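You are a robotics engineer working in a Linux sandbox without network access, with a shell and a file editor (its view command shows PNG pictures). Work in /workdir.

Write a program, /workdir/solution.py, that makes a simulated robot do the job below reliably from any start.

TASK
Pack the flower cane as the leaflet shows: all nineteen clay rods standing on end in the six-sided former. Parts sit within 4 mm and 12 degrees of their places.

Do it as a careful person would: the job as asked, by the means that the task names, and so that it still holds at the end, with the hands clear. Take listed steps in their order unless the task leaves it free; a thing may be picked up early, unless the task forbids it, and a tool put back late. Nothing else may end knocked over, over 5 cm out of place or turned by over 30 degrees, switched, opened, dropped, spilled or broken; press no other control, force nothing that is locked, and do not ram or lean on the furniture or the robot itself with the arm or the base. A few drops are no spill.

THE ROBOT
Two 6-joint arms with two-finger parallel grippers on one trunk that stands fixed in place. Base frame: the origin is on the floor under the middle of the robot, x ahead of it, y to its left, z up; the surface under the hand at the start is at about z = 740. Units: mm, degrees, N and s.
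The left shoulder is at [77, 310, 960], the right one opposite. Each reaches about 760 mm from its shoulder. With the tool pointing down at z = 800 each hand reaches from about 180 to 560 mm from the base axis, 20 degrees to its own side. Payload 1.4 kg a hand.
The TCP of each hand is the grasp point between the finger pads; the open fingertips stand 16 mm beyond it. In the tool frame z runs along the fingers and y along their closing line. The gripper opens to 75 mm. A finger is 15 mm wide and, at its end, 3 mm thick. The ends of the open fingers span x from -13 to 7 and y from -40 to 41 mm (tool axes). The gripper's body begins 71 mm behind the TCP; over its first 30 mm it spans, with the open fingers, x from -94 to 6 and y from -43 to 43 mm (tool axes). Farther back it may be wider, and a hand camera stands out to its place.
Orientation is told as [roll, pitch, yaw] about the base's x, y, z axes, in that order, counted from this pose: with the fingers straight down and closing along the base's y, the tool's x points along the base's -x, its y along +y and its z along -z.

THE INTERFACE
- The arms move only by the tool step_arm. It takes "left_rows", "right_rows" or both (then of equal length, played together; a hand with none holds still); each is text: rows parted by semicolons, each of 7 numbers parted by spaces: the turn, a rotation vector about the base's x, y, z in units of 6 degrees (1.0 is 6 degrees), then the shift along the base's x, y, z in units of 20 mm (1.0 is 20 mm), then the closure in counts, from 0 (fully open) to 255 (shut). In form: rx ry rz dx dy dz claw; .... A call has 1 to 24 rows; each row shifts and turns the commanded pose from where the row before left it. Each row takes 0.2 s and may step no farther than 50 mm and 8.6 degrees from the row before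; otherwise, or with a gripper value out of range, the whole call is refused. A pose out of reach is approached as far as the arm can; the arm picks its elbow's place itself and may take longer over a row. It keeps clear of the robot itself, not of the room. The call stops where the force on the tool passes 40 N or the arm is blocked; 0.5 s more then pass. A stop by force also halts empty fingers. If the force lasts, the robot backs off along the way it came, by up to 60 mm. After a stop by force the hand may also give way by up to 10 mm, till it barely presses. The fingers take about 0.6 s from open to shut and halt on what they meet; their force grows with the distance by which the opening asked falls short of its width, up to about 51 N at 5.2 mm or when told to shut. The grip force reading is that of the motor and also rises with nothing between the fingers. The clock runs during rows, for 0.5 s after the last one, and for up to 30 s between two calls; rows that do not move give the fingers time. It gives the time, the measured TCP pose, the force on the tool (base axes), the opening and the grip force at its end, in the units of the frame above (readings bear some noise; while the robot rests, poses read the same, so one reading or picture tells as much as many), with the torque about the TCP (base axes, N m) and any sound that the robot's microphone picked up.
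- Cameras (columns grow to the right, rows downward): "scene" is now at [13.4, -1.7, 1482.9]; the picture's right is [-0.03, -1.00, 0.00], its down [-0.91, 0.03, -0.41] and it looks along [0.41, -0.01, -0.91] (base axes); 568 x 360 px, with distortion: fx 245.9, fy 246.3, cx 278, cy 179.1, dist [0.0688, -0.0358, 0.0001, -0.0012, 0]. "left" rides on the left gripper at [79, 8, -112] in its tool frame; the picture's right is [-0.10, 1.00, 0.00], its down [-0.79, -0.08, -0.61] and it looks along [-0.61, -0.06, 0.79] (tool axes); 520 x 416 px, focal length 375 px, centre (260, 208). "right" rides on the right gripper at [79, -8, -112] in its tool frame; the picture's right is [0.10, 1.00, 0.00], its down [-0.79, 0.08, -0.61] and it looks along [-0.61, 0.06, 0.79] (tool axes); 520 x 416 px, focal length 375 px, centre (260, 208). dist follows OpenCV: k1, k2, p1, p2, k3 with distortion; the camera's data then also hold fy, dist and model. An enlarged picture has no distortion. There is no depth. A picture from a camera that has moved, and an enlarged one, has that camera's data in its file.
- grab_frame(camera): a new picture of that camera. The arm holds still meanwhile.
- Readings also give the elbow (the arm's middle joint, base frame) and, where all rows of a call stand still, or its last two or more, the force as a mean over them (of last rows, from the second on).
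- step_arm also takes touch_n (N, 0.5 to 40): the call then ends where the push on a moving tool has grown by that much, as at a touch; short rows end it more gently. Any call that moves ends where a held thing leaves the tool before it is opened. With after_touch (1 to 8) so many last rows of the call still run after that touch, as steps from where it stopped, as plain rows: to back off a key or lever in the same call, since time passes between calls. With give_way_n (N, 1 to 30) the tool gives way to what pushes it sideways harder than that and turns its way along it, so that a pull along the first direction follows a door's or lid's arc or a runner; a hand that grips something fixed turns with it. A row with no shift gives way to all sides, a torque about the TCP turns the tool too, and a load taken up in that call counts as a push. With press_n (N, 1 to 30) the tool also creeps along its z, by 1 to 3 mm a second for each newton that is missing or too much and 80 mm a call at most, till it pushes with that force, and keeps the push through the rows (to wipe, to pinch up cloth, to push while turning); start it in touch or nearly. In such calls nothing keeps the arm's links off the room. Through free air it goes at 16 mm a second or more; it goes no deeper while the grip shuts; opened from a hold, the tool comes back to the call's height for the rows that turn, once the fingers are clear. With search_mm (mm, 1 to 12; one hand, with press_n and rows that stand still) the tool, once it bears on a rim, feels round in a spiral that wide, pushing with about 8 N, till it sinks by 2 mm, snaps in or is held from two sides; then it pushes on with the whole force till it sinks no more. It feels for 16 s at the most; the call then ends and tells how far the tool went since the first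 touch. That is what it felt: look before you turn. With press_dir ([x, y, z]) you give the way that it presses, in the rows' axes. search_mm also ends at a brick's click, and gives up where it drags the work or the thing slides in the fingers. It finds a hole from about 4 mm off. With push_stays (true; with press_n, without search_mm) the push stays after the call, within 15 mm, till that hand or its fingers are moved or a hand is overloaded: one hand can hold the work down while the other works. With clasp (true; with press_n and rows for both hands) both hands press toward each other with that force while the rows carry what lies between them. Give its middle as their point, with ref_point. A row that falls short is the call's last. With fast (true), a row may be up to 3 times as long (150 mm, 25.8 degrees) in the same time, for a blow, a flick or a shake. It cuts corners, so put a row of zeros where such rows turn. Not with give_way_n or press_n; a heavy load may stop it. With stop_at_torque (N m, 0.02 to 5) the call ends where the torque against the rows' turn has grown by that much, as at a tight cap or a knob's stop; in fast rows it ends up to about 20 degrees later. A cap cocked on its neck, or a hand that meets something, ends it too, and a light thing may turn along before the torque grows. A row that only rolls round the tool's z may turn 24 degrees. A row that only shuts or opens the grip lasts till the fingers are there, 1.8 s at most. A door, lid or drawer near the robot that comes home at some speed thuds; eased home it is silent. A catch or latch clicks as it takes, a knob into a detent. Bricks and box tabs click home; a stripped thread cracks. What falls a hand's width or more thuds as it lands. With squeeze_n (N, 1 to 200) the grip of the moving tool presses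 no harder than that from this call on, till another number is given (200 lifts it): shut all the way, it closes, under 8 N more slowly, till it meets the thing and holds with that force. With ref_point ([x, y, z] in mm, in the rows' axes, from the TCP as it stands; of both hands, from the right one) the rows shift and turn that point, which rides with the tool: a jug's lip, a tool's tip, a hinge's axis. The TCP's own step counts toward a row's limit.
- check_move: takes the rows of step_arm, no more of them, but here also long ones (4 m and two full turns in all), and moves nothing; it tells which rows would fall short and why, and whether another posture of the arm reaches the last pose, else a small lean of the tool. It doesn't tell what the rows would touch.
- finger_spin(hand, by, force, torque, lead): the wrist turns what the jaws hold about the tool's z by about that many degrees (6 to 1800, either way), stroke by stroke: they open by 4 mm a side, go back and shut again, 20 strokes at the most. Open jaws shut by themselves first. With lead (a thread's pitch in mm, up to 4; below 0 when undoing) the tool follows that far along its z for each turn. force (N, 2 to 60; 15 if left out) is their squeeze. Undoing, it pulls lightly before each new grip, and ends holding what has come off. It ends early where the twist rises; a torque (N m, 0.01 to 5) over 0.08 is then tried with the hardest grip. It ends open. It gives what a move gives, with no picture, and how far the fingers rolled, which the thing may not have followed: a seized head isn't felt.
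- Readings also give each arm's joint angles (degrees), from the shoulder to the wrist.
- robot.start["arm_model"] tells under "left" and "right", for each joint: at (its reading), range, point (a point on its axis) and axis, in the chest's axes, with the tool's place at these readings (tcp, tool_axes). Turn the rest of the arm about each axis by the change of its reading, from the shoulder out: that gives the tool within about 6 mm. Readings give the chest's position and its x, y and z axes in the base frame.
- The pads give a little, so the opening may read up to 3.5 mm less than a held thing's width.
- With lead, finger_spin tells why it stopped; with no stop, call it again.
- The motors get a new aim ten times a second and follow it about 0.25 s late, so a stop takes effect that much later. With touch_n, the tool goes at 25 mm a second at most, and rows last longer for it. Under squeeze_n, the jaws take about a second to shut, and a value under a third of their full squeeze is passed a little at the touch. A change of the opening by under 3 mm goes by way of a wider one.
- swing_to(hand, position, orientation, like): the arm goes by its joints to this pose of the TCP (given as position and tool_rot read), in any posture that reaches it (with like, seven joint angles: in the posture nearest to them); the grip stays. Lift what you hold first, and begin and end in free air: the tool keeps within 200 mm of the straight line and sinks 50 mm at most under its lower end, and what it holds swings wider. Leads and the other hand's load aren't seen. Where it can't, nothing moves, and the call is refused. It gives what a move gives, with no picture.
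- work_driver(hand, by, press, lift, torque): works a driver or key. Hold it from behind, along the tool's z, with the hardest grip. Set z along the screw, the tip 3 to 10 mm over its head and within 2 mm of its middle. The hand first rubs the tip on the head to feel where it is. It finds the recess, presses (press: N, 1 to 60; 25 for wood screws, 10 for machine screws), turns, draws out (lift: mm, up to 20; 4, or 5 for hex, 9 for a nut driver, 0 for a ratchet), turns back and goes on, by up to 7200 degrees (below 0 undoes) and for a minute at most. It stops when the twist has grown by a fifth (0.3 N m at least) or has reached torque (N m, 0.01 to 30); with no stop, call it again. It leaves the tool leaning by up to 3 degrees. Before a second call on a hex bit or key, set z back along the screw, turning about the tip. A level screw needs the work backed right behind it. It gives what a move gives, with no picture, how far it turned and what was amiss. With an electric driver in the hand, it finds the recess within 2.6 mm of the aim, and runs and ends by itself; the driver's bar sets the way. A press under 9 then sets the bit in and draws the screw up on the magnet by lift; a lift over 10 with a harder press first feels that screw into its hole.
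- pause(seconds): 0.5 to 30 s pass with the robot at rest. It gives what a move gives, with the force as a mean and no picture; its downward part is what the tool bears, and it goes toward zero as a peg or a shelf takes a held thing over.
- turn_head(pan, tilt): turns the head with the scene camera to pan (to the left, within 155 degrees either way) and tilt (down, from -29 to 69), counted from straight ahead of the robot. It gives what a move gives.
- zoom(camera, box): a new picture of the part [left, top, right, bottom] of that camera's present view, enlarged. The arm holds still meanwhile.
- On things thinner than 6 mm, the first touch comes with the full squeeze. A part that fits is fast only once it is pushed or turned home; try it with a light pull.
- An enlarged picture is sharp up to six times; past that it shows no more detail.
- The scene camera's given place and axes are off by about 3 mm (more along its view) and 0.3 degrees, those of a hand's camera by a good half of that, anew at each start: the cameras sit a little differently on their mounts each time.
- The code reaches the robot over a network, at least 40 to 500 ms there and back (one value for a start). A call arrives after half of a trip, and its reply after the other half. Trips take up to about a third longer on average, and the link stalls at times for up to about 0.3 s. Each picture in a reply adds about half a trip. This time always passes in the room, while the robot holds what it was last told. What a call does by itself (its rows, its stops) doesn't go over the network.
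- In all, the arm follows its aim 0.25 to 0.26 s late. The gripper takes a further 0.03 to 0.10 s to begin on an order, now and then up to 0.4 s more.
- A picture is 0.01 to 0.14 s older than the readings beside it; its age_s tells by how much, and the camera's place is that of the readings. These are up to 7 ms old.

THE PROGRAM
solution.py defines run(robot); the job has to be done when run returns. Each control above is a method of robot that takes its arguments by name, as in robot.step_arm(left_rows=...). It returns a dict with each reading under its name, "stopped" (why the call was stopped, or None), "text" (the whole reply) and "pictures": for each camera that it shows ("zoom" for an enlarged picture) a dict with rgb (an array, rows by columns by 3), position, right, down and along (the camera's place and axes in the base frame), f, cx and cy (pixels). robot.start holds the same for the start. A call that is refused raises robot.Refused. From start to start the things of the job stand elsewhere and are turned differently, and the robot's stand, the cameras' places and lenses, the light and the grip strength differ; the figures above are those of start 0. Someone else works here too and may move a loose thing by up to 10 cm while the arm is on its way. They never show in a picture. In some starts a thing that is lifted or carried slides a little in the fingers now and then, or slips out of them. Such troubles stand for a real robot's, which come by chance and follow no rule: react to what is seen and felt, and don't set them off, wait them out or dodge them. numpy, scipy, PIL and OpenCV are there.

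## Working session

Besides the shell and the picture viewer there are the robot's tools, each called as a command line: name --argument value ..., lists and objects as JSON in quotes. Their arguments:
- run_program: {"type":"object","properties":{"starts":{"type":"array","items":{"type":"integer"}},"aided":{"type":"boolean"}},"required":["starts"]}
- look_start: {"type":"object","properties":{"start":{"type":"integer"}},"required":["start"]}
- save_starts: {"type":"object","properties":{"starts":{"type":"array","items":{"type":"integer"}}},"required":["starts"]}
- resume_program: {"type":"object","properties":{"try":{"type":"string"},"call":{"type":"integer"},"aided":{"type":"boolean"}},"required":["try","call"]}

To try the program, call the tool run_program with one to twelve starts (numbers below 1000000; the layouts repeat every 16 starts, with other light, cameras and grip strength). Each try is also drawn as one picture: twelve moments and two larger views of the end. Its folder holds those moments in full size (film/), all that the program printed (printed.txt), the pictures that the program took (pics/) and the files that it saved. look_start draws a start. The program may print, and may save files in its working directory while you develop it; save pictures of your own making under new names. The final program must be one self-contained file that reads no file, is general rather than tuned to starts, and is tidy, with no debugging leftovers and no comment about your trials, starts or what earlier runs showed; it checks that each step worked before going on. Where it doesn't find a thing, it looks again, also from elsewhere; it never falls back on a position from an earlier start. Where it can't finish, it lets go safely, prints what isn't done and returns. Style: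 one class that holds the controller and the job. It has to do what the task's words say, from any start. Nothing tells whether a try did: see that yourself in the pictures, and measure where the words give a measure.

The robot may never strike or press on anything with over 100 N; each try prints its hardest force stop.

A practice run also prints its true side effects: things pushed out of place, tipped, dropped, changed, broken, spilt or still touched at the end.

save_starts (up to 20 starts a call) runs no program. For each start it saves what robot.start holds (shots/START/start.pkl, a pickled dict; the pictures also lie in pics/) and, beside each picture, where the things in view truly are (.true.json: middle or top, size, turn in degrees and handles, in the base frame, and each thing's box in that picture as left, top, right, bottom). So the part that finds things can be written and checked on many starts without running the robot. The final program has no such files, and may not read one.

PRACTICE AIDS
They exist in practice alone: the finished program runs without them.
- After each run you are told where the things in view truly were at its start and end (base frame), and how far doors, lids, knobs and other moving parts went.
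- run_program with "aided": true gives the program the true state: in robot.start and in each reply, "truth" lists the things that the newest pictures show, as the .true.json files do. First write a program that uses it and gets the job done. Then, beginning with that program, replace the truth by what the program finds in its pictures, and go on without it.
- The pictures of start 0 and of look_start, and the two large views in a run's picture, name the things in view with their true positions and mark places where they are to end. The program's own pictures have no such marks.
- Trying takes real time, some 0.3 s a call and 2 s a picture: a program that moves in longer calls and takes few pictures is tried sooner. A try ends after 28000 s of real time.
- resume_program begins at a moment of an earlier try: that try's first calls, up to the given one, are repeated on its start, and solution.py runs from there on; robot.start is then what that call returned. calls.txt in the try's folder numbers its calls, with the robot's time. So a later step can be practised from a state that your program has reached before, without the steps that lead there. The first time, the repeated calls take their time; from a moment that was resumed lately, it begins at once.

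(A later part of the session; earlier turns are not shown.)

```bash
cd /workdir && cat src/a_geo.py src/c_kin.py
```

```text
"""Packs the flower cane: six fillers, six leaves, six petals and the centre, on end in the former.

Units are mm and degrees. A pose is a 4 x 4 matrix. The hand frame has the tool's axes and its
origin midway between the fingertips.
"""
import itertools
import math
from types import SimpleNamespace as Record

import cv2
import numpy as np
from scipy.spatial import ConvexHull
from scipy.spatial.transform import Rotation

# ---------------------------------------------------------------- poses

UP = np.array([0., 0., 1.])


def pose(rotation=None, position=(0., 0., 0.)):
    rotation = np.eye(3) if rotation is None else np.asarray(rotation)
    T = np.zeros(np.broadcast_shapes(rotation.shape[:-2], np.shape(position)[:-1]) + (4, 4))
    T[..., :3, :3], T[..., :3, 3], T[..., 3, 3] = rotation, position, 1
    return T


def shift(x=0., y=0., z=0.):
    return pose(None, (x, y, z))


def spin(axis, degrees):
    """Rotation matrices about the x (0), y (1) or z (2) axis."""
    a = np.radians(degrees)
    i, j = (axis + 1) % 3, (axis + 2) % 3
    R = np.zeros(np.shape(a) + (3, 3))
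    R[..., axis, axis] = 1
    R[..., i, i] = R[..., j, j] = np.cos(a)
    R[..., j, i], R[..., i, j] = np.sin(a), -np.sin(a)
    return R


def turned(vector):
    return Rotation.from_rotvec(vector, degrees=True).as_matrix()


def turn_of(R):
    return Rotation.from_matrix(R).as_rotvec(degrees=True)


def invert(T):
    Rt = np.swapaxes(T[..., :3, :3], -1, -2)
    return pose(Rt, -(Rt @ T[..., :3, 3:])[..., 0])


def carry(T, points):
    return points @ np.swapaxes(T[..., :3, :3], -1, -2) + (T[..., None, :3, 3] if T.ndim > 2 else T[:3, 3])


def difference(A, B):
    """The shift and the turn that take pose B to pose A."""
    return np.concatenate([A[..., :3, 3] - B[..., :3, 3],
                           turn_of(A[..., :3, :3] @ np.swapaxes(B[..., :3, :3], -1, -2))], -1)


def nudged(T, step):
    return pose(turned(step[..., 3:]) @ T[..., :3, :3], T[..., :3, 3] + step[..., :3])


def heading(T):
    return math.degrees(math.atan2(T[1, 0] - T[0, 1], T[0, 0] + T[1, 1]))


def unit(v):
    return v / np.maximum(np.linalg.norm(v, axis=-1, keepdims=True), 1e-9)


def apart(A, B):
    """Level distance between two poses."""
    return np.linalg.norm(A[..., :2, 3] - B[..., :2, 3], axis=-1)


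# ---------------------------------------------------------------- shapes

OUTLINE, CREASE, PRINT = range(3)
KINDS = ("filler", "leaf", "petal", "centre")
NO_CLAY = len(KINDS)
TABLE_Z, TILE_Z, FLOOR_Z = 740., 746., 748.
HALF, CHAMFER = 17., 1.2
WALL_INNER, WALL_OUTER, WALL_HEIGHT, PLATE = 45.2, 53.1, 15.85, 74.6


def normals(polygon):
    sides = np.roll(polygon, -1, 0) - polygon
    return unit(np.c_[sides[:, 1], -sides[:, 0]])


def inset(polygon, by):
    n = normals(polygon)
    m = np.roll(n, 1, 0)
    return polygon - by * (n + m) / (1 + (n * m).sum(1))[:, None]


def bevelled(polygon, by=.53):
    along = unit(np.roll(polygon, -1, 0) - polygon)
    return np.stack([polygon - by * np.roll(along, 1, 0), polygon + by * along], 1).reshape(-1, 2)


def mirrored(half):
    half = np.array(half, float)
    other = half[::-1] * [1, -1]
    return np.vstack([half, other[other[:, 1] != 0]])


def regular(radius, count):
    return radius * spin(2, np.arange(count) * 360 / count)[:, :2, 0]


def dotted(polygon, step):
    """Points all round a polygon."""
    return np.vstack([np.linspace(a, b, math.ceil(np.linalg.norm(b - a) / step), endpoint=False)
                      for a, b in zip(polygon, np.roll(polygon, -1, 0))])


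def at_height(polygon, z):
    return np.c_[polygon, np.full(len(polygon), z)]


def prism(polygon, low, high):
    return np.vstack([at_height(polygon, low), at_height(polygon, high)])


def box(low, high):
    return np.array(list(itertools.product(*zip(low, high))), float)


def faces(corners):
    planes = ConvexHull(corners).equations
    return planes[np.unique(planes.round(3), axis=0, return_index=True)[1]]


def edge_marks(a, b, face1, face2, side, sort, step, trim=0.):
    """Points on an edge. A row holds the point, the edge's direction, the normals of its two faces,
    the direction to its outer (or brighter) side, and its sort."""
    length = np.linalg.norm(b - a)
    count = max(1, round((length - 2 * trim) / step))
    spots = length / 2 + (np.arange(count) - (count - 1) / 2) * (length - 2 * trim) / count
    return [np.r_[a + unit(b - a) * s, unit(b - a), face1, face2, side, sort] for s in spots]


def shape(marks, solids, clay=NO_CLAY, **more):
    """A thing that can be tracked. Its marks also name their clay and the solid that they lie on."""
    tags = np.tile([clay, -1 if clay == NO_CLAY else 0], (len(marks), 1))
    return Record(marks=np.c_[np.array(marks), tags], solids=solids, **more)


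def former_shape():
    inner, outer = (regular(a / math.cos(math.pi / 6), 6) for a in (WALL_INNER, WALL_OUTER))
    h, c = WALL_HEIGHT, 1.5
    marks, solids = [], []
    for i in range(6):
        ends = [i, (i + 1) % 6]
        wall = np.vstack([outer[ends], inner[ends[::-1]]])
        solids.append(faces(np.vstack([prism(wall, 0, h - c), at_height(inset(wall, c), h)])))
        for ring, sign in ((outer, 1), (inner, -1)):
            n = sign * spin(2, 60 * i + 30)[:, 0]
            a, b = at_height(ring[ends], 0)
            slope, low, top = unit(n + UP), UP * (h - c), UP * h - n * c
            marks += edge_marks(a, b, n, -UP, n, OUTLINE, 2.5, 2)
            marks += edge_marks(a + low, b + low, n, slope, n, CREASE, 2.5, 2)
            marks += edge_marks(a + top, b + top, slope, UP, n, OUTLINE, 2.5, 3)
    w = PLATE - .3
    for R in spin(2, np.arange(4) * 90):
        marks += edge_marks(R @ [w, -w, -.3], R @ [w, w, -.3], R[:, 0], UP, R[:, 0], OUTLINE, 3, 4)
    return shape(marks, solids, skin=at_height(np.vstack([dotted(inner, 5), dotted(outer, 5)]), h))


def rod_shape(kind, section, grips, rests, lines=(), rings=()):
    """A rod about its middle, with +x outward in the cane. Lines (ends, half width) are dark, and rings
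    (middle, radius, +1 if bright inside) are printed on both ends. A grip is (closing direction, x, y,
    cost); a rest is the direction of a side that the rod can lie on."""
    waist, cap = section, inset(section, CHAMFER)
    if len(section) < 12:
        waist, cap = bevelled(waist), bevelled(cap)
    n = at_height(normals(waist), 0)
    marks = []
    for i, corner in enumerate(at_height(waist, 0)):
        reach = UP * (HALF - CHAMFER)
        marks += edge_marks(corner - reach, corner + reach, n[i - 1], n[i], n[i - 1] + n[i], OUTLINE, 1.8, .5)
    for end in (UP, -UP):
        low, top = at_height(waist, end[2] * (HALF - CHAMFER)), at_height(cap, end[2] * HALF)
        for i in range(len(waist)):
            j, slope = (i + 1) % len(waist), unit(n[i] + end)
            if np.linalg.norm(low[j] - low[i]) > 1.5:
                marks += edge_marks(low[i], low[j], n[i], slope, n[i] + slope, OUTLINE, 1.8, .3)
                marks += edge_marks(top[i], top[j], slope, end, slope + end, OUTLINE, 1.8, .3)
        for x0, y0, x1, y1, width in lines:
            for flip in (1, -1) if y1 else (1,):
                a, b = at_height([(x0, flip * y0), (x1, flip * y1)], end[2] * HALF)
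                for side in np.outer((1, -1), np.cross(UP, unit(b - a))):
                    marks += edge_marks(a + side * width, b + side * width, end, end, side, PRINT, 1.8)
        for x, y, radius, bright in rings:
            for R in spin(2, np.arange(12) * 30):
                point = [x, y, 0] + end * HALF + radius * R[:, 0]
                marks.append(np.r_[point, R[:, 1], end, end, -bright * R[:, 0], PRINT])
    corners = np.vstack([prism(waist, CHAMFER - HALF, HALF - CHAMFER), prism(cap, -HALF, HALF)])
    skin = np.vstack([at_height(dotted(waist, 4), z) for z in (-HALF, -6, 6, HALF)] + [prism(.4 * section, -HALF, HALF)])
    return shape(marks, [faces(prism(section, -HALF, HALF))], KINDS.index(kind),
                 section=waist, corners=corners, skin=skin, grips=grips, rests=rests)


FORMER = former_shape()
RODS = {
    "filler": rod_shape(
        "filler", mirrored([(7.21, 22.72), (-7.21, 6.39)]),
        grips=[(0, 0, 0, 0), (90, 6.8, 0, 3)], rests=[0, 180, 138.6, -138.6],
        rings=[(3.14, 9.05, 2.04, 1), (3.14, -9.05, 2.04, 1), (-2.01, 0, 2.04, 1)]),
    "leaf": rod_shape(
        "leaf", mirrored([(13.47, 1.954), (-7.56, 9.02), (-13.47, 0)]),
        grips=[(0, 0, 0, 0), (71.4, -4, -.8, .3), (-71.4, -4, .8, .3)], rests=[71.4, -71.4, 146.8, -146.8],
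        lines=[(-9, 0, 10.5, 0, .42)] + [(5.389 * k - 9.97, 1.2, 5.389 * k - 10.755 + .655 * y, y, .337)
                                         for k, y in enumerate((6, 4.8, 3.4, 2.1))]),
    "petal": rod_shape(
        "petal", mirrored([(9.63, 6.31), (0.01, 11.15), (-9.63, 5.59)]),
        grips=[(0, 0, 0, 0), (61.6, 0, .2, .3), (-61.6, 0, -.2, .3)], rests=[0, 180, 63.3, -63.3, 120, -120],
        lines=[(-6.87, 0, 3.6, 0, .28), (-6.87, 1.7, 2.13, 3.05, .28), (-6.87, 3.5, .43, 6.08, .28)]),
    "centre": rod_shape(
        "centre", regular(9.66, 24),
        grips=[(a, 0, 0, 0) for a in range(0, 180, 15)], rests=[0],
        rings=[(0, 0, 2.65, -1), (0, 0, 5.37, 1), (0, 0, 7.27, -1)]),
}
END_OVER_END = pose(spin(0, 180))


def joined(parts):
    """One rigid shape from (shape, pose) pairs."""
    marks, solids = [], []
    for part, T in parts:
        m = part.marks.copy()
        m[:, :15] = (m[:, :15].reshape(-1, 3) @ T[:3, :3].T).reshape(-1, 15)
        m[:, :3] += T[:3, 3]
        m[m[:, 17] >= 0, 17] += len(solids)
        marks.append(m)
        solids += [planes @ invert(T) for planes in part.solids]
    return Record(marks=np.vstack(marks), solids=solids)


def resting(kind, side, yaw=0., x=0., y=0., ground=0.):
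    """The pose of a rod that stands on end (side is None) or lies on the side in that direction."""
    R = spin(2, yaw) if side is None else spin(2, yaw) @ spin(1, 90) @ spin(2, -side)
    return pose(R, (x, y, ground - (RODS[kind].corners @ R[2]).min()))


def stands(T):
    return abs(T[2, 2]) > .9


def right_way_up(T):
    return T @ END_OVER_END if T[2, 2] < 0 else T


def tilt_of(T):
    return math.degrees(math.acos(min(abs(T[2, 2]), 1)))


def heights(kind, T):
    """The lowest and the highest point of a rod."""
    z = carry(T, RODS[kind].corners)[:, 2]
    return z.min(), z.max()


# The hand: the pad's outline (x, z), and the convex pieces of a finger, the body and the camera.
PAD = np.array([(5.5, 0), (-5.5, 0), (-16.7, -13.4), (-23.3, -26), (7.4, -26)])
FINGER = [np.array([(x, y, z) for x, z in PAD for y in (0, 3.2 - .18 * z)]),
          np.vstack([box((-23.3, 0, -26), (7.4, 7.9, -26)), box((-41, 0, -58), (10, 28, -58))]),
          np.vstack([box((-41, 0, -58), (10, 28, -58)), box((-56, 0, -86), (10, 30, -86))])]
BODY = [box((-95, -45, -116), (8, 45, -84)), box((-95, -52, -220), (25, 52, -116))]
CAMERA = box((-24, -24, -30), (24, 24, 2))


def finger_corners(gap):
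    return [(piece + [0, gap / 2, 0]) * [1, sign, 1] for piece in FINGER for sign in (1, -1)]


def fingers_shape(gap):
    """The edges that the dark fingertips show to the hand's camera."""
    edges = [((5.5, 0, 0), (-5.5, 0, 0), (0, -1, 0)), ((-5.5, 0, 0), (-16.7, 0, -13.4), (0, -1, 0)),
             ((5.5, 3.1, -1), (5, 7.6, -24), (0, 1, 0)), ((5.5, 0, 0), (5.5, 1, 0), (1, 0, 1))]
    marks, facing = [], unit(np.array([1., 0, -1]))
    for sign, (a, b, side) in itertools.product((1, -1), np.array(edges, float)):
        flip, out = np.array([1, sign, 1]), np.array([0, gap / 2, 0])
        marks += edge_marks((a + out) * flip, (b + out) * flip, facing, facing, side * flip, PRINT, 1.5)
    return shape(marks, [])


def slot_poses():
    """Where each rod belongs in the former's frame, in the leaflet's order."""
    rings = (("filler", 37.5, 30, 6), ("leaf", 37.4, 0, 6), ("petal", 20.2, 30, 6), ("centre", 0, 0, 1))
    return [(kind, pose(spin(2, first + 60 * k)) @ shift(radius, 0, HALF))
            for kind, radius, first, count in rings for k in range(count)]


def room_around(kind, T, others, offsets):
    """The free play of an upright rod at T, shifted by each offset along its own x and y, among the
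    other (kind, pose) rods and the walls. All poses are in the former's frame."""
    def outline(k, P):
        return carry(P, at_height(RODS[k].section, 0))[:, :2]

    own, moves = outline(kind, T), offsets @ T[:2, :2].T
    walls = normals(regular(1, 6))
    room = (WALL_INNER - (own @ walls.T).max(0) - moves @ walls.T).min(1)
    for other in itertools.starmap(outline, others):
        sense = [np.sign(np.linalg.det([p[1] - p[0], p[2] - p[1]])) for p in (own, other)]
        axes = np.vstack([sense[0] * normals(own), -sense[1] * normals(other)])
        room = np.minimum(room, ((other @ axes.T).min(0) - (own @ axes.T).max(0) - moves @ axes.T).max(1))
    return room


# ---------------------------------------------------------------- arms

FINGERS_DOWN = np.diag([-1., 1., -1.])
WRIST_TO_TCP, TCP_TO_TIPS = np.array([44, 0, 166.3]), np.array([1, 0, 14.5])
UPPER_ARM, FOREARM, WRIST_LINK = np.array([0, 0, 264.]), np.array([245, 0, 60.]), np.array([0, 0, -74.])
JOINT_LIMITS = np.array([[-140, -88, -88, -178, -88, -118], [140, 118, 85, -2, 88, 118]])

# Outlying points of the hand, each with the x or the z that it needs to stay off the robot's own stand.
OUTLIERS = np.array([(0, 0, 0, 205, 850), (79, 0, -126, 190, 840), (-95, 40, -86, 178, 880), (-95, -40, -86, 178, 880),
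                     (0, 55, -86, 178, 880), (0, -55, -86, 178, 880)], float)

# How far each link stays behind its command when it goes up or down, the least step that it makes without
# sticking, and the lag over which its gear winds up.
USUAL_LAG = np.array([[.54, 1.27, .76, .62, .74, .6], [-.56, -1.68, -1., -.67, -.8, -.61]])
LEAST_STEP = np.array([.3, .8, .9, 1., .7, .7])
GEAR_PLAY = np.array([.2, 1.3, .5, .5, .42, .42])
IN_PLANE = np.array([0, 1, 1, 1, 0, 0])

# What the readings don't tell: joint zeros, sag, wind-up of the gears, the place of the arm's base and
# of its hand, and a remainder that holds only near the present posture.
ZERO, SAG, WINDUP, BASE, MOUNT, NEARBY = slice(0, 6), slice(6, 10), slice(10, 16), slice(16, 19), slice(19, 25), slice(25, 31)
USUAL_ERRORS = np.r_[np.zeros(10), .178, .08, .02, .01, .088, .062, np.zeros(15)]
ERROR_SPREAD = np.r_[1.2, 1.2, 1.5, 2, 2, 2.5, 1, 1, 3, 3, .03, .03, .03, .03, .03, .03, 9, 9, 3,
                     3, 3, 3, 1.5, 1.5, 1.5, 1.5, 1.5, 1.5, .3, .3, .3]


def forward(arm, joints):
    """The TCP's pose at these joint angles, and the levers of the hand's weight about joints 2 to 5."""
    q = np.moveaxis(joints, -1, 0)
    R1 = spin(2, q[0])
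    R2, R3, R4 = (R1 @ spin(1, a) for a in np.cumsum(q[1:4], 0))
    R = R4 @ spin(0, q[4]) @ spin(2, q[5]) @ FINGERS_DOWN
    p2 = arm.shoulder + 20 * R1[..., 0]
    p3 = p2 + R2 @ UPPER_ARM
    p4 = p3 + R3 @ FOREARM
    wrist = p4 + R4 @ WRIST_LINK
    mass = wrist + R @ [10., 0, 60]
    axles = ((R1[..., 1], p2), (R1[..., 1], p3), (R1[..., 1], p4), (R4[..., 0], wrist))
    levers = np.stack([np.cross(mass - point, axis)[..., 2] for axis, point in axles], -1)
    return pose(R, wrist + R @ WRIST_TO_TCP), levers / 400


def inverse(arm, T):
    """The joint angles for a pose of the TCP, and the elbow's bend, which is 0 out of reach."""
    w = T[..., :3, 3] - T[..., :3, :3] @ WRIST_TO_TCP - arm.shoulder
    swing = np.degrees(np.arctan2(w[..., 1], w[..., 0]))
    M = spin(2, -swing) @ T[..., :3, :3] @ FINGERS_DOWN
    pitch = np.arctan2(M[..., 0, 2], M[..., 2, 2])
    r = np.hypot(w[..., 0], w[..., 1]) - 20 - WRIST_LINK[2] * np.sin(pitch)
    z = w[..., 2] - WRIST_LINK[2] * np.cos(pitch)
    a, b = UPPER_ARM[2], np.linalg.norm(FOREARM)
    bend = np.arccos(np.clip((r * r + z * z - a * a - b * b) / (2 * a * b), -1, 1))
    lean = np.arctan2(r, z) - np.arctan2(b * np.sin(bend), a + b * np.cos(bend))
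    elbow = bend - math.atan2(FOREARM[0], FOREARM[2])
    rest = [lean, elbow, pitch - lean - elbow, -np.arcsin(np.clip(M[..., 1, 2], -1, 1)), np.arctan2(M[..., 1, 0], M[..., 1, 1])]
    return np.stack([swing, *np.degrees(rest)], -1), np.degrees(bend)


def sagging(arm, joints, errors):
    bent = np.zeros(np.broadcast_shapes(joints.shape, errors[..., ZERO].shape))
    bent[..., 1:5] = errors[..., SAG] * forward(arm, joints)[1]
    return errors[..., ZERO] + bent


def mounting(errors):
    return nudged(shift(*TCP_TO_TIPS), errors[..., MOUNT])


def displacement(errors):
    step = errors[..., NEARBY].copy()
    step[..., :3] += errors[..., BASE]
    return step


def link_angles(arm, errors=None):
    """Where the links stand: the motors are ahead of them by the gears' wind-up."""
    errors = arm.errors if errors is None else errors
    return arm.reading - errors[..., WINDUP] * arm.wound


def loading(arm, links):
    """How the joints' friction compares with the usual: the second joint's grows with the arm's reach."""
    return np.r_[1, .1 + .93 * forward(arm, links)[1][0], np.ones(4)]


def hand_pose(arm, links=None, errors=None):
    """The true pose of the hand, as far as it is known."""
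    errors = arm.errors if errors is None else errors
    links = link_angles(arm, errors) if links is None else links
    return nudged(forward(arm, links + sagging(arm, links, errors))[0] @ mounting(errors), displacement(errors))


def tool_pose(arm, H):
    back = displacement(arm.errors)
    return pose(turned(-back[3:]) @ H[..., :3, :3], H[..., :3, 3] - back[:3]) @ invert(mounting(arm.errors))


def links_for(arm, H):
    true = inverse(arm, tool_pose(arm, H))[0]
    return true - sagging(arm, true - sagging(arm, true, arm.errors), arm.errors)


def strain(arm, H):
    """How awkward these hand poses are for the arm: infinite where it can't work at them."""
    joints, bend = inverse(arm, tool_pose(arm, H))
    joints = joints - arm.errors[ZERO]
    spare = np.minimum(joints - JOINT_LIMITS[0], JOINT_LIMITS[1] - joints).min(-1)
    room = (carry(H, OUTLIERS[:, :3])[..., ::2] - OUTLIERS[:, 3:]).max(-1).min(-1)
    cost = ((np.maximum(56 - bend, 0) / 12) ** 2 + (np.maximum(14 - spare, 0) / 6) ** 2 + (joints[..., 4] / 60) ** 2
            + (np.maximum(38 - room, 0) / 10) ** 2)
    return np.where((bend > 25) & (spare > 4) & (room > 20), cost, np.inf)


def sensitivity(arm, T):
    """How a thing that the hand's camera sees at T would move with each of the arm's errors."""
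    relative = invert(hand_pose(arm)) @ T
    return difference(hand_pose(arm, errors=arm.errors + 1e-2 * np.eye(len(arm.errors))) @ relative, T).T / 1e-2


def doubt(arm, T):
    """The covariance of a pose that is measured with the hand's camera."""
    J = sensitivity(arm, T)
    return J @ arm.spread @ J.T


def hand_solids(arm, gap):
    """The hand's convex pieces, with how much more room than the fingertips each needs."""
    pieces = finger_corners(gap) + BODY + [carry(arm.camera, CAMERA)]
    return list(zip(pieces, (0, 0, 2, 2, 4, 4, 5, 5, 5)))


def clearance(solids, poses, points, ground):
    """The room between the hand, at each of these poses, and the points and the ground."""
    room = np.full(len(poses), 30.)
    local = carry(invert(poses), points)
    for corners, extra in solids:
        floor = ground if extra < 4 else TILE_Z + 3
        room = np.minimum(room, carry(poses, corners)[..., 2].min(1) - floor - extra + 1.5)
        i, j = np.nonzero(((local > corners.min(0) - 30) & (local < corners.max(0) + 30)).all(2))
        planes = faces(corners)
        np.minimum.at(room, i, (local[i, j] @ planes[:, :3].T + planes[:, 3]).max(1) - extra)
    return room


def level_pose(yaw, tilt, position):
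    """A hand whose fingers close level, across the yaw, and lean toward it by the tilt."""
    return pose(spin(2, yaw) @ spin(1, -np.asarray(tilt, float)) @ FINGERS_DOWN, position)


def lean_cost(H):
    """A hand that leans far sees less, above all when it leans away from its camera."""
    tilt = np.degrees(np.arcsin(np.clip(-H[..., 2, 0], -1, 1)))
    return (np.maximum(tilt - 10, 0) / 25) ** 2 + (np.maximum(-tilt, 0) / 22) ** 2


def grips_on(rod):
    """Every way to take a rod as it rests: the hand's poses in the rod's frame, with widths and costs. A lying
    rod is taken across or by its ends; a filler across only if its thin wings are off the ground."""
    body, T = RODS[rod.kind], rod.pose
    corners, axis = carry(T, body.corners), T[:3, 2]
    top = corners[:, 2].max()
    if stands(T):
        corners = corners[corners[:, 2] > T[2, 3]]
        depth = 11. if rod.kind == "filler" else 8.
        ways = [(T[:3, :3] @ spin(2, angle)[:, 0], carry(T, np.array([x, y, 0])) + 13 * np.sign(axis[2]) * axis, depth, cost)
                for angle, x, y, cost in body.grips]
    else:
        depth = top - (corners[:, 2] - axis[2] * body.corners[:, 2]).min() - (1. if rod.kind in ("filler", "leaf") else 2.5)
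        wings = carry(T, np.array([(7., 22, 0), (7, -22, 0)]))[:, 2].min() - corners[:, 2].min()
        ways = [(np.cross(UP, axis), T[:3, 3] + along * axis, depth - along * axis[2], 0) for along in (-9, -4, 4, 9)
                if rod.kind != "filler" or wings + along * axis[2] > 7]
        ways.append((axis, T[:3, 3], top - T[2, 3] + 2, 1 if abs(axis[2]) < .45 else 6))
    tilts = np.arange(-45, 56, 5)
    pad = np.insert(np.vstack([dotted(PAD * s + (1 - s) * PAD.mean(0), 1) for s in (1, .8, .6)]), 1, 0, axis=1)
    pads = carry(level_pose(0, tilts, (0, 0, 0)), pad)
    lowest = pads[..., 2].min(1)
    poses, widths, costs = [], [], []
    for (closing, middle, depth, cost), sign in itertools.product(ways, (1, -1)):
        used = pads[..., 2] < lowest[:, None] + min(depth, 10)
        ahead = (pads[..., 0] * used).sum(1) / used.sum(1)
        across = sign * unit(closing * [1, 1, 0])
        span, front = corners @ across, np.cross(across, UP)
        middle = (middle + across * ((span.max() + span.min()) / 2 - middle @ across)) * [1, 1, 0]
        tips = middle - np.outer(ahead, front) + np.outer(top - depth - lowest, UP)
        poses.append(invert(T) @ level_pose(math.degrees(math.atan2(front[1], front[0])), tilts, tips))
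        widths += [np.ptp(span)] * len(tilts)
        costs += [cost] * len(tilts)
    return Record(poses=np.vstack(poses), widths=np.array(widths), costs=np.array(costs, float))


def grip_depths(grips):
    """How far the fingers reach down past the top of an upright rod."""
    return HALF - carry(grips.poses, FINGER[0])[..., 2].min(-1)
```

resume_program --try "024_start209" --call 472 --aided true

```text
start 209: the program ran to its end; ended at 2158 s after 415 calls; force stops 0; side effects: none; picture: runs/026_start209/film.png
truly, at the start (base frame, mm): petal rod middle [480.0, 104.0, 763.0], turned -91.0 degrees; petal rod middle [472.0, 161.0, 763.0], turned -94.0 degrees; petal rod middle [465.0, 217.0, 763.0], turned -93.0 degrees; petal rod middle [587.0, 123.0, 763.0], turned -170.0 degrees; petal rod middle [547.0, 171.0, 763.0], turned -90.0 degrees; petal rod middle [539.0, 227.0, 763.0], turned -86.0 degrees; leaf rod middle [457.0, 276.0, 763.0], turned -94.0 degrees; leaf rod middle [531.0, 285.0, 763.0], turned -85.0 degrees; leaf rod middle [449.0, 334.0, 763.0], turned -94.0 degrees; leaf rod middle [399.0, -361.0, 763.0], turned -73.0 degrees; leaf rod middle [473.0, -352.0, 763.0], turned -85.0 degrees; leaf rod middle [382.0, -468.0, 746.0], turned -172.0 degrees; filler rod middle [361.0, -193.0, 763.0], turned -19.0 degrees; filler rod middle [385.0, -246.0, 763.0], turned -78.0 degrees; filler rod middle [413.0, -305.0, 763.0], turned -86.0 degrees; filler rod middle [485.0, -181.0, 763.0], turned -122.0 degrees
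truly, at the end (base frame, mm): petal rod middle [480.0, 104.0, 763.0], turned -91.0 degrees; petal rod middle [472.0, 161.0, 763.0], turned -94.0 degrees; petal rod middle [465.0, 217.0, 763.0], turned -93.0 degrees; petal rod middle [587.0, 123.0, 763.0], turned -170.0 degrees; petal rod middle [547.0, 171.0, 763.0], turned -90.0 degrees; petal rod middle [539.0, 227.0, 763.0], turned -86.0 degrees; leaf rod middle [484.0, -17.0, 765.0], turned 60.0 degrees; leaf rod middle [531.0, 285.0, 763.0], turned -85.0 degrees; leaf rod middle [449.0, 334.0, 763.0], turned -94.0 degrees; leaf rod middle [502.0, -49.0, 765.0], turned -1.0 degrees; leaf rod middle [373.0, 162.0, 751.0], turned 60.0 degrees; leaf rod middle [382.0, -468.0, 746.0], turned -172.0 degrees; filler rod middle [432.0, -69.0, 765.0], turned -150.0 degrees; filler rod middle [465.0, -87.0, 765.0], turned -89.0 degrees; filler rod middle [465.0, -12.0, 765.0], turned 90.0 degrees; filler rod middle [498.0, -30.0, 765.0], turned 30.0 degrees
['arm_model', 'chest axes', 'chest position', 'head pan, tilt', "left joints allow a turn about the tool's z of", 'left_elbow', 'left_finger_gap', 'left_force', 'left_ft_torque', 'left_grasp_force', 'left_joint angles', 'left_position', 'left_tool_rot', 'pictures', 'right_elbow', 'right_finger_gap', 'right_force', 'right_ft_torque', 'right_grasp_force', 'right_joint angles', 'right_position', 'right_tool_rot', 'stopped', 'taken', 'text', 'time', 'truth']
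73 MEND filler 90 [-1.74 -4.95 -4.36  3.39  5.7 ] right cost 0.1 gap 0.0
85 MEND room filler False True
93 MEND room filler True True
112 MEND room filler False False
112 MEND room filler True False
112 MEND room filler True True
128 MEND room filler False False
128 MEND room filler True False
128 MEND room filler True True
145 MEND room filler False False
145 MEND room filler True False
145 MEND room filler True True
162 MEND room filler False False
162 MEND room filler True False
Setback: no leaf rod can be taken.
179 MEND room filler True True
Not done: 4 x leaf not packed; 6 x petal not packed; 1 x centre not packed.
412 final [0.86 1.33 0.   0.   0.96] mends 3 setbacks 1
wall 1136 cpu 168
```

```bash
cd /workdir && grep -n -E "MEND|TROUBLE|plan |set down|stray|survey|release|final" runs/026_start209/log.txt | cut -c1-200
```

```text
3:12 1135 survey [464.83 -49.79] -0.1 12 47 [('leaf', array([ 382.14, -467.34,  746.15]))]
25:37 1206   stray filler 0.3 37 65 [434.78 -72.   773.81]
27:38 1206   stray leaf 0.82 51 81 [487.96 -37.38 754.93]
31:41 1217   stray filler 0.34 42 66 [461.76 -86.84 774.72]
36:47 1237   stray filler 0.35 28 90 [425.83 -40.09 785.16]
38:48 1237   stray filler 0.54 47 3 [469.84 -14.04 760.64]
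40:49 1237   stray filler 0.81 96 0 [497.43 -68.39 764.88]
44:52 1252   stray filler 0.6 49 73 [402.73 -81.36 795.32]
46:53 1252   stray filler 0.72 72 87 [471.19 -37.29 788.91]
48:54 1252   stray filler 0.47 44 82 [402.48 -66.29 792.24]
50:55 1252   stray filler 0.54 36 12 [453.55 -18.09 751.01]
54:58 1270   stray filler 0.42 49 15 [444.49 -45.43 749.3 ]
58:61 1278   stray filler 0.57 47 77 [404.57 -80.51 793.46]
60:62 1278   stray filler 0.53 42 85 [397.85 -68.53 797.79]
62:63 1278   stray filler 0.45 53 73 [415.79 -34.89 787.1 ]
67:69 1304   stray filler 0.79 68 1 [432.05 -68.9  764.92]
71:72 1313   stray filler 0.77 65 0 [464.73 -88.01 765.09]
73:73 1313   stray filler 0.95 92 1 [431.32 -30.34 764.13]
75:73 1313 MEND filler 90 [-1.74 -4.95 -4.36  3.39  5.7 ] right cost 0.1 gap 0.0 [ 0.35 -1.31 16.88] tilt 20
89:85 1346 plan filler 30 right [471.19 -37.29 788.91] cost 39.1 width 40.7 play 15 False tilt 45
90:85 1346 MEND room filler False True
95:88 1362 plan filler 30 left [476.95 -35.28 784.64] cost 59.1 width 34.1 play 15 False tilt 50
101:93 1385 plan filler -30 right [497.37 -68.57 765.  ] cost 36.1 width 14.4 play 15 False tilt 20
102:93 1385 MEND room filler True True
107:98 1408 plan filler -30 right [496.64 -68.48 763.23] cost 35.6 width 14.4 play 15 False tilt 20
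112:105 1423 set down [330. -80. 757.] 5.3 stands True lean 0.0
116:112 1442 MEND room filler False False
117:112 1442 MEND room filler True False
118:112 1442 plan filler -90 right [464.52 -86.85 765.  ] cost 35.7 width 14.4 play 15 False tilt 10
119:112 1442 MEND room filler True True
123:114 1454 plan filler -90 right [464.58 -88.29 763.41] cost 35.7 width 14.4 play 15 False tilt 10
128:121 1470 set down [330.   0. 757.] 4.9 stands True lean 0.0
132:128 1488 MEND room filler False False
133:128 1488 MEND room filler True False
134:128 1488 plan filler 150 right [431.23 -30.74 765.  ] cost 35.6 width 14.4 play 15 False tilt 10
135:128 1488 MEND room filler True True
139:130 1500 plan filler 150 right [431.16 -30.78 764.95] cost 35.6 width 14.4 play 15 False tilt 10
145:138 1519 set down [330.  80. 757.] 4.9 stands True lean 0.0
149:145 1538 MEND room filler False False
150:145 1538 MEND room filler True False
151:145 1538 plan filler -150 right [432.05 -68.9  764.92] cost 35.5 width 14.4 play 15 False tilt 5
152:145 1538 MEND room filler True True
156:148 1551 plan filler -150 right [431.94 -70.19 763.79] cost 35.5 width 14.4 play 15 False tilt 5
161:155 1566 set down [ 290. -160.  757.] 4.9 stands True lean 0.0
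165:162 1584 MEND room filler False False
166:162 1584 MEND room filler True False
167:162 1584 TROUBLE no leaf rod can be taken
169:172 1598 survey [464.83 -49.79] -0.1 16 30 [('leaf', array([ 381.47, -467.31,  746.15]))]
175:178 1618   stray filler 0.81 83 0 [496.32 -27.98 764.89]
177:179 1618   stray leaf 0.82 93 90 [483.79 -38.88 758.6 ]
179:179 1618 plan filler 30 left [496.32 -27.98 764.89] cost 38.5 width 14.4 play 15 False tilt 40
180:179 1618 MEND room filler True True
185:184 1643 plan filler 30 left [496.18 -26.81 764.71] cost 38.6 width 14.4 play 15 False tilt 40
190:191 1659 set down [410.  80. 757.] 6.3 stands True lean 0.0
194:198 1678 plan leaf 0 left [483.79 -38.88 758.6 ] cost 17.9 width 20.5 play 9 False tilt 30
199:200 1685 plan leaf 0 left [484.74 -41.94 757.13] cost 18.6 width 20.9 play 9 False tilt 25
205:208 1707 set down [370.  160.  753.8] 69.3 stands False lean 0.0
209:215 1726 plan filler 30 left [409.86  81.05 757.  ] cost 1.0 width 14.4 play 15 True tilt 30
213:217 1731 plan filler 30 left [409.81  81.37 757.14] cost 1.0 width 14.4 play 15 True tilt 30
240:236 1769   release [ 0.67  0.4   1.19  0.22 -0.38 -0.38] depth [10.]
243:240 1775 plan filler -30 right [330.18  -3.71 757.  ] cost 0.8 width 14.4 play 15 True tilt 20
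248:245 1793 plan filler -30 right [329.37  -2.24 759.02] cost 0.3 width 14.4 play 15 True tilt 20
272:263 1832   release [-0.07  0.01  0.6  -0.11  0.03 -0.1 ] depth [10.97]
275:267 1838 plan filler 150 right [333.55  77.47 757.  ] cost 0.0 width 14.4 play 15 True tilt 10
279:269 1844 plan filler 150 right [332.02  78.85 760.21] cost 0.1 width 14.4 play 15 True tilt 10
306:288 1881   release [-0.14  0.25  0.82  0.19 -0.13 -0.19] depth [11.77]
309:292 1888 plan filler -90 right [329.39 -83.02 757.  ] cost 0.0 width 14.4 play 15 True tilt 10
313:294 1893 plan filler -90 right [329.43 -82.54 757.3 ] cost 0.0 width 14.4 play 15 True tilt 10
340:313 1929   release [-0.46  0.08  0.52  0.08  0.23  0.76] depth [11.74]
343:317 1935 plan filler -150 right [ 288.46 -158.15  757.  ] cost 0.1 width 14.4 play 15 True tilt 10
347:320 1942 plan filler -150 right [ 287.62 -158.32  757.47] cost 0.2 width 14.4 play 15 True tilt 10
369:336 1973   release [ 0.6   0.16  0.66  0.49 -0.08 -0.38] depth [11.49]
372:340 1979 plan leaf 0 right [ 397.87 -359.65  763.  ] cost 1.3 width 26.6 play 15 True tilt 25
376:343 1988 plan leaf 0 right [ 397.05 -362.74  761.69] cost 1.6 width 26.6 play 15 True tilt 25
400:361 2028   release [ 0.64 -0.22  8.08 -0.44  0.15 -0.04] depth [7.46]
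403:365 2034 plan leaf 60 left [457.62 275.56 763.  ] cost 6.2 width 26.6 play 15 False tilt -0
408:369 2050 plan leaf 60 left [456.21 276.86 762.35] cost 6.2 width 26.6 play 15 False tilt 0
413:376 2067 set down [370. 280. 757.] 5.7 stands True lean 0.0
417:383 2087 plan leaf 60 left [372.16 279.43 757.  ] cost 0.9 width 26.6 play 15 True tilt 25
421:386 2097 plan leaf 60 left [372.   279.93 756.75] cost 1.0 width 26.6 play 15 True tilt 25
444:404 2136   release [ 0.74  0.42 11.03 -0.21 -0.   -0.07] depth [7.84]
450:412 2158 final [0.86 1.33 0.   0.   0.96] mends 3 setbacks 1
```

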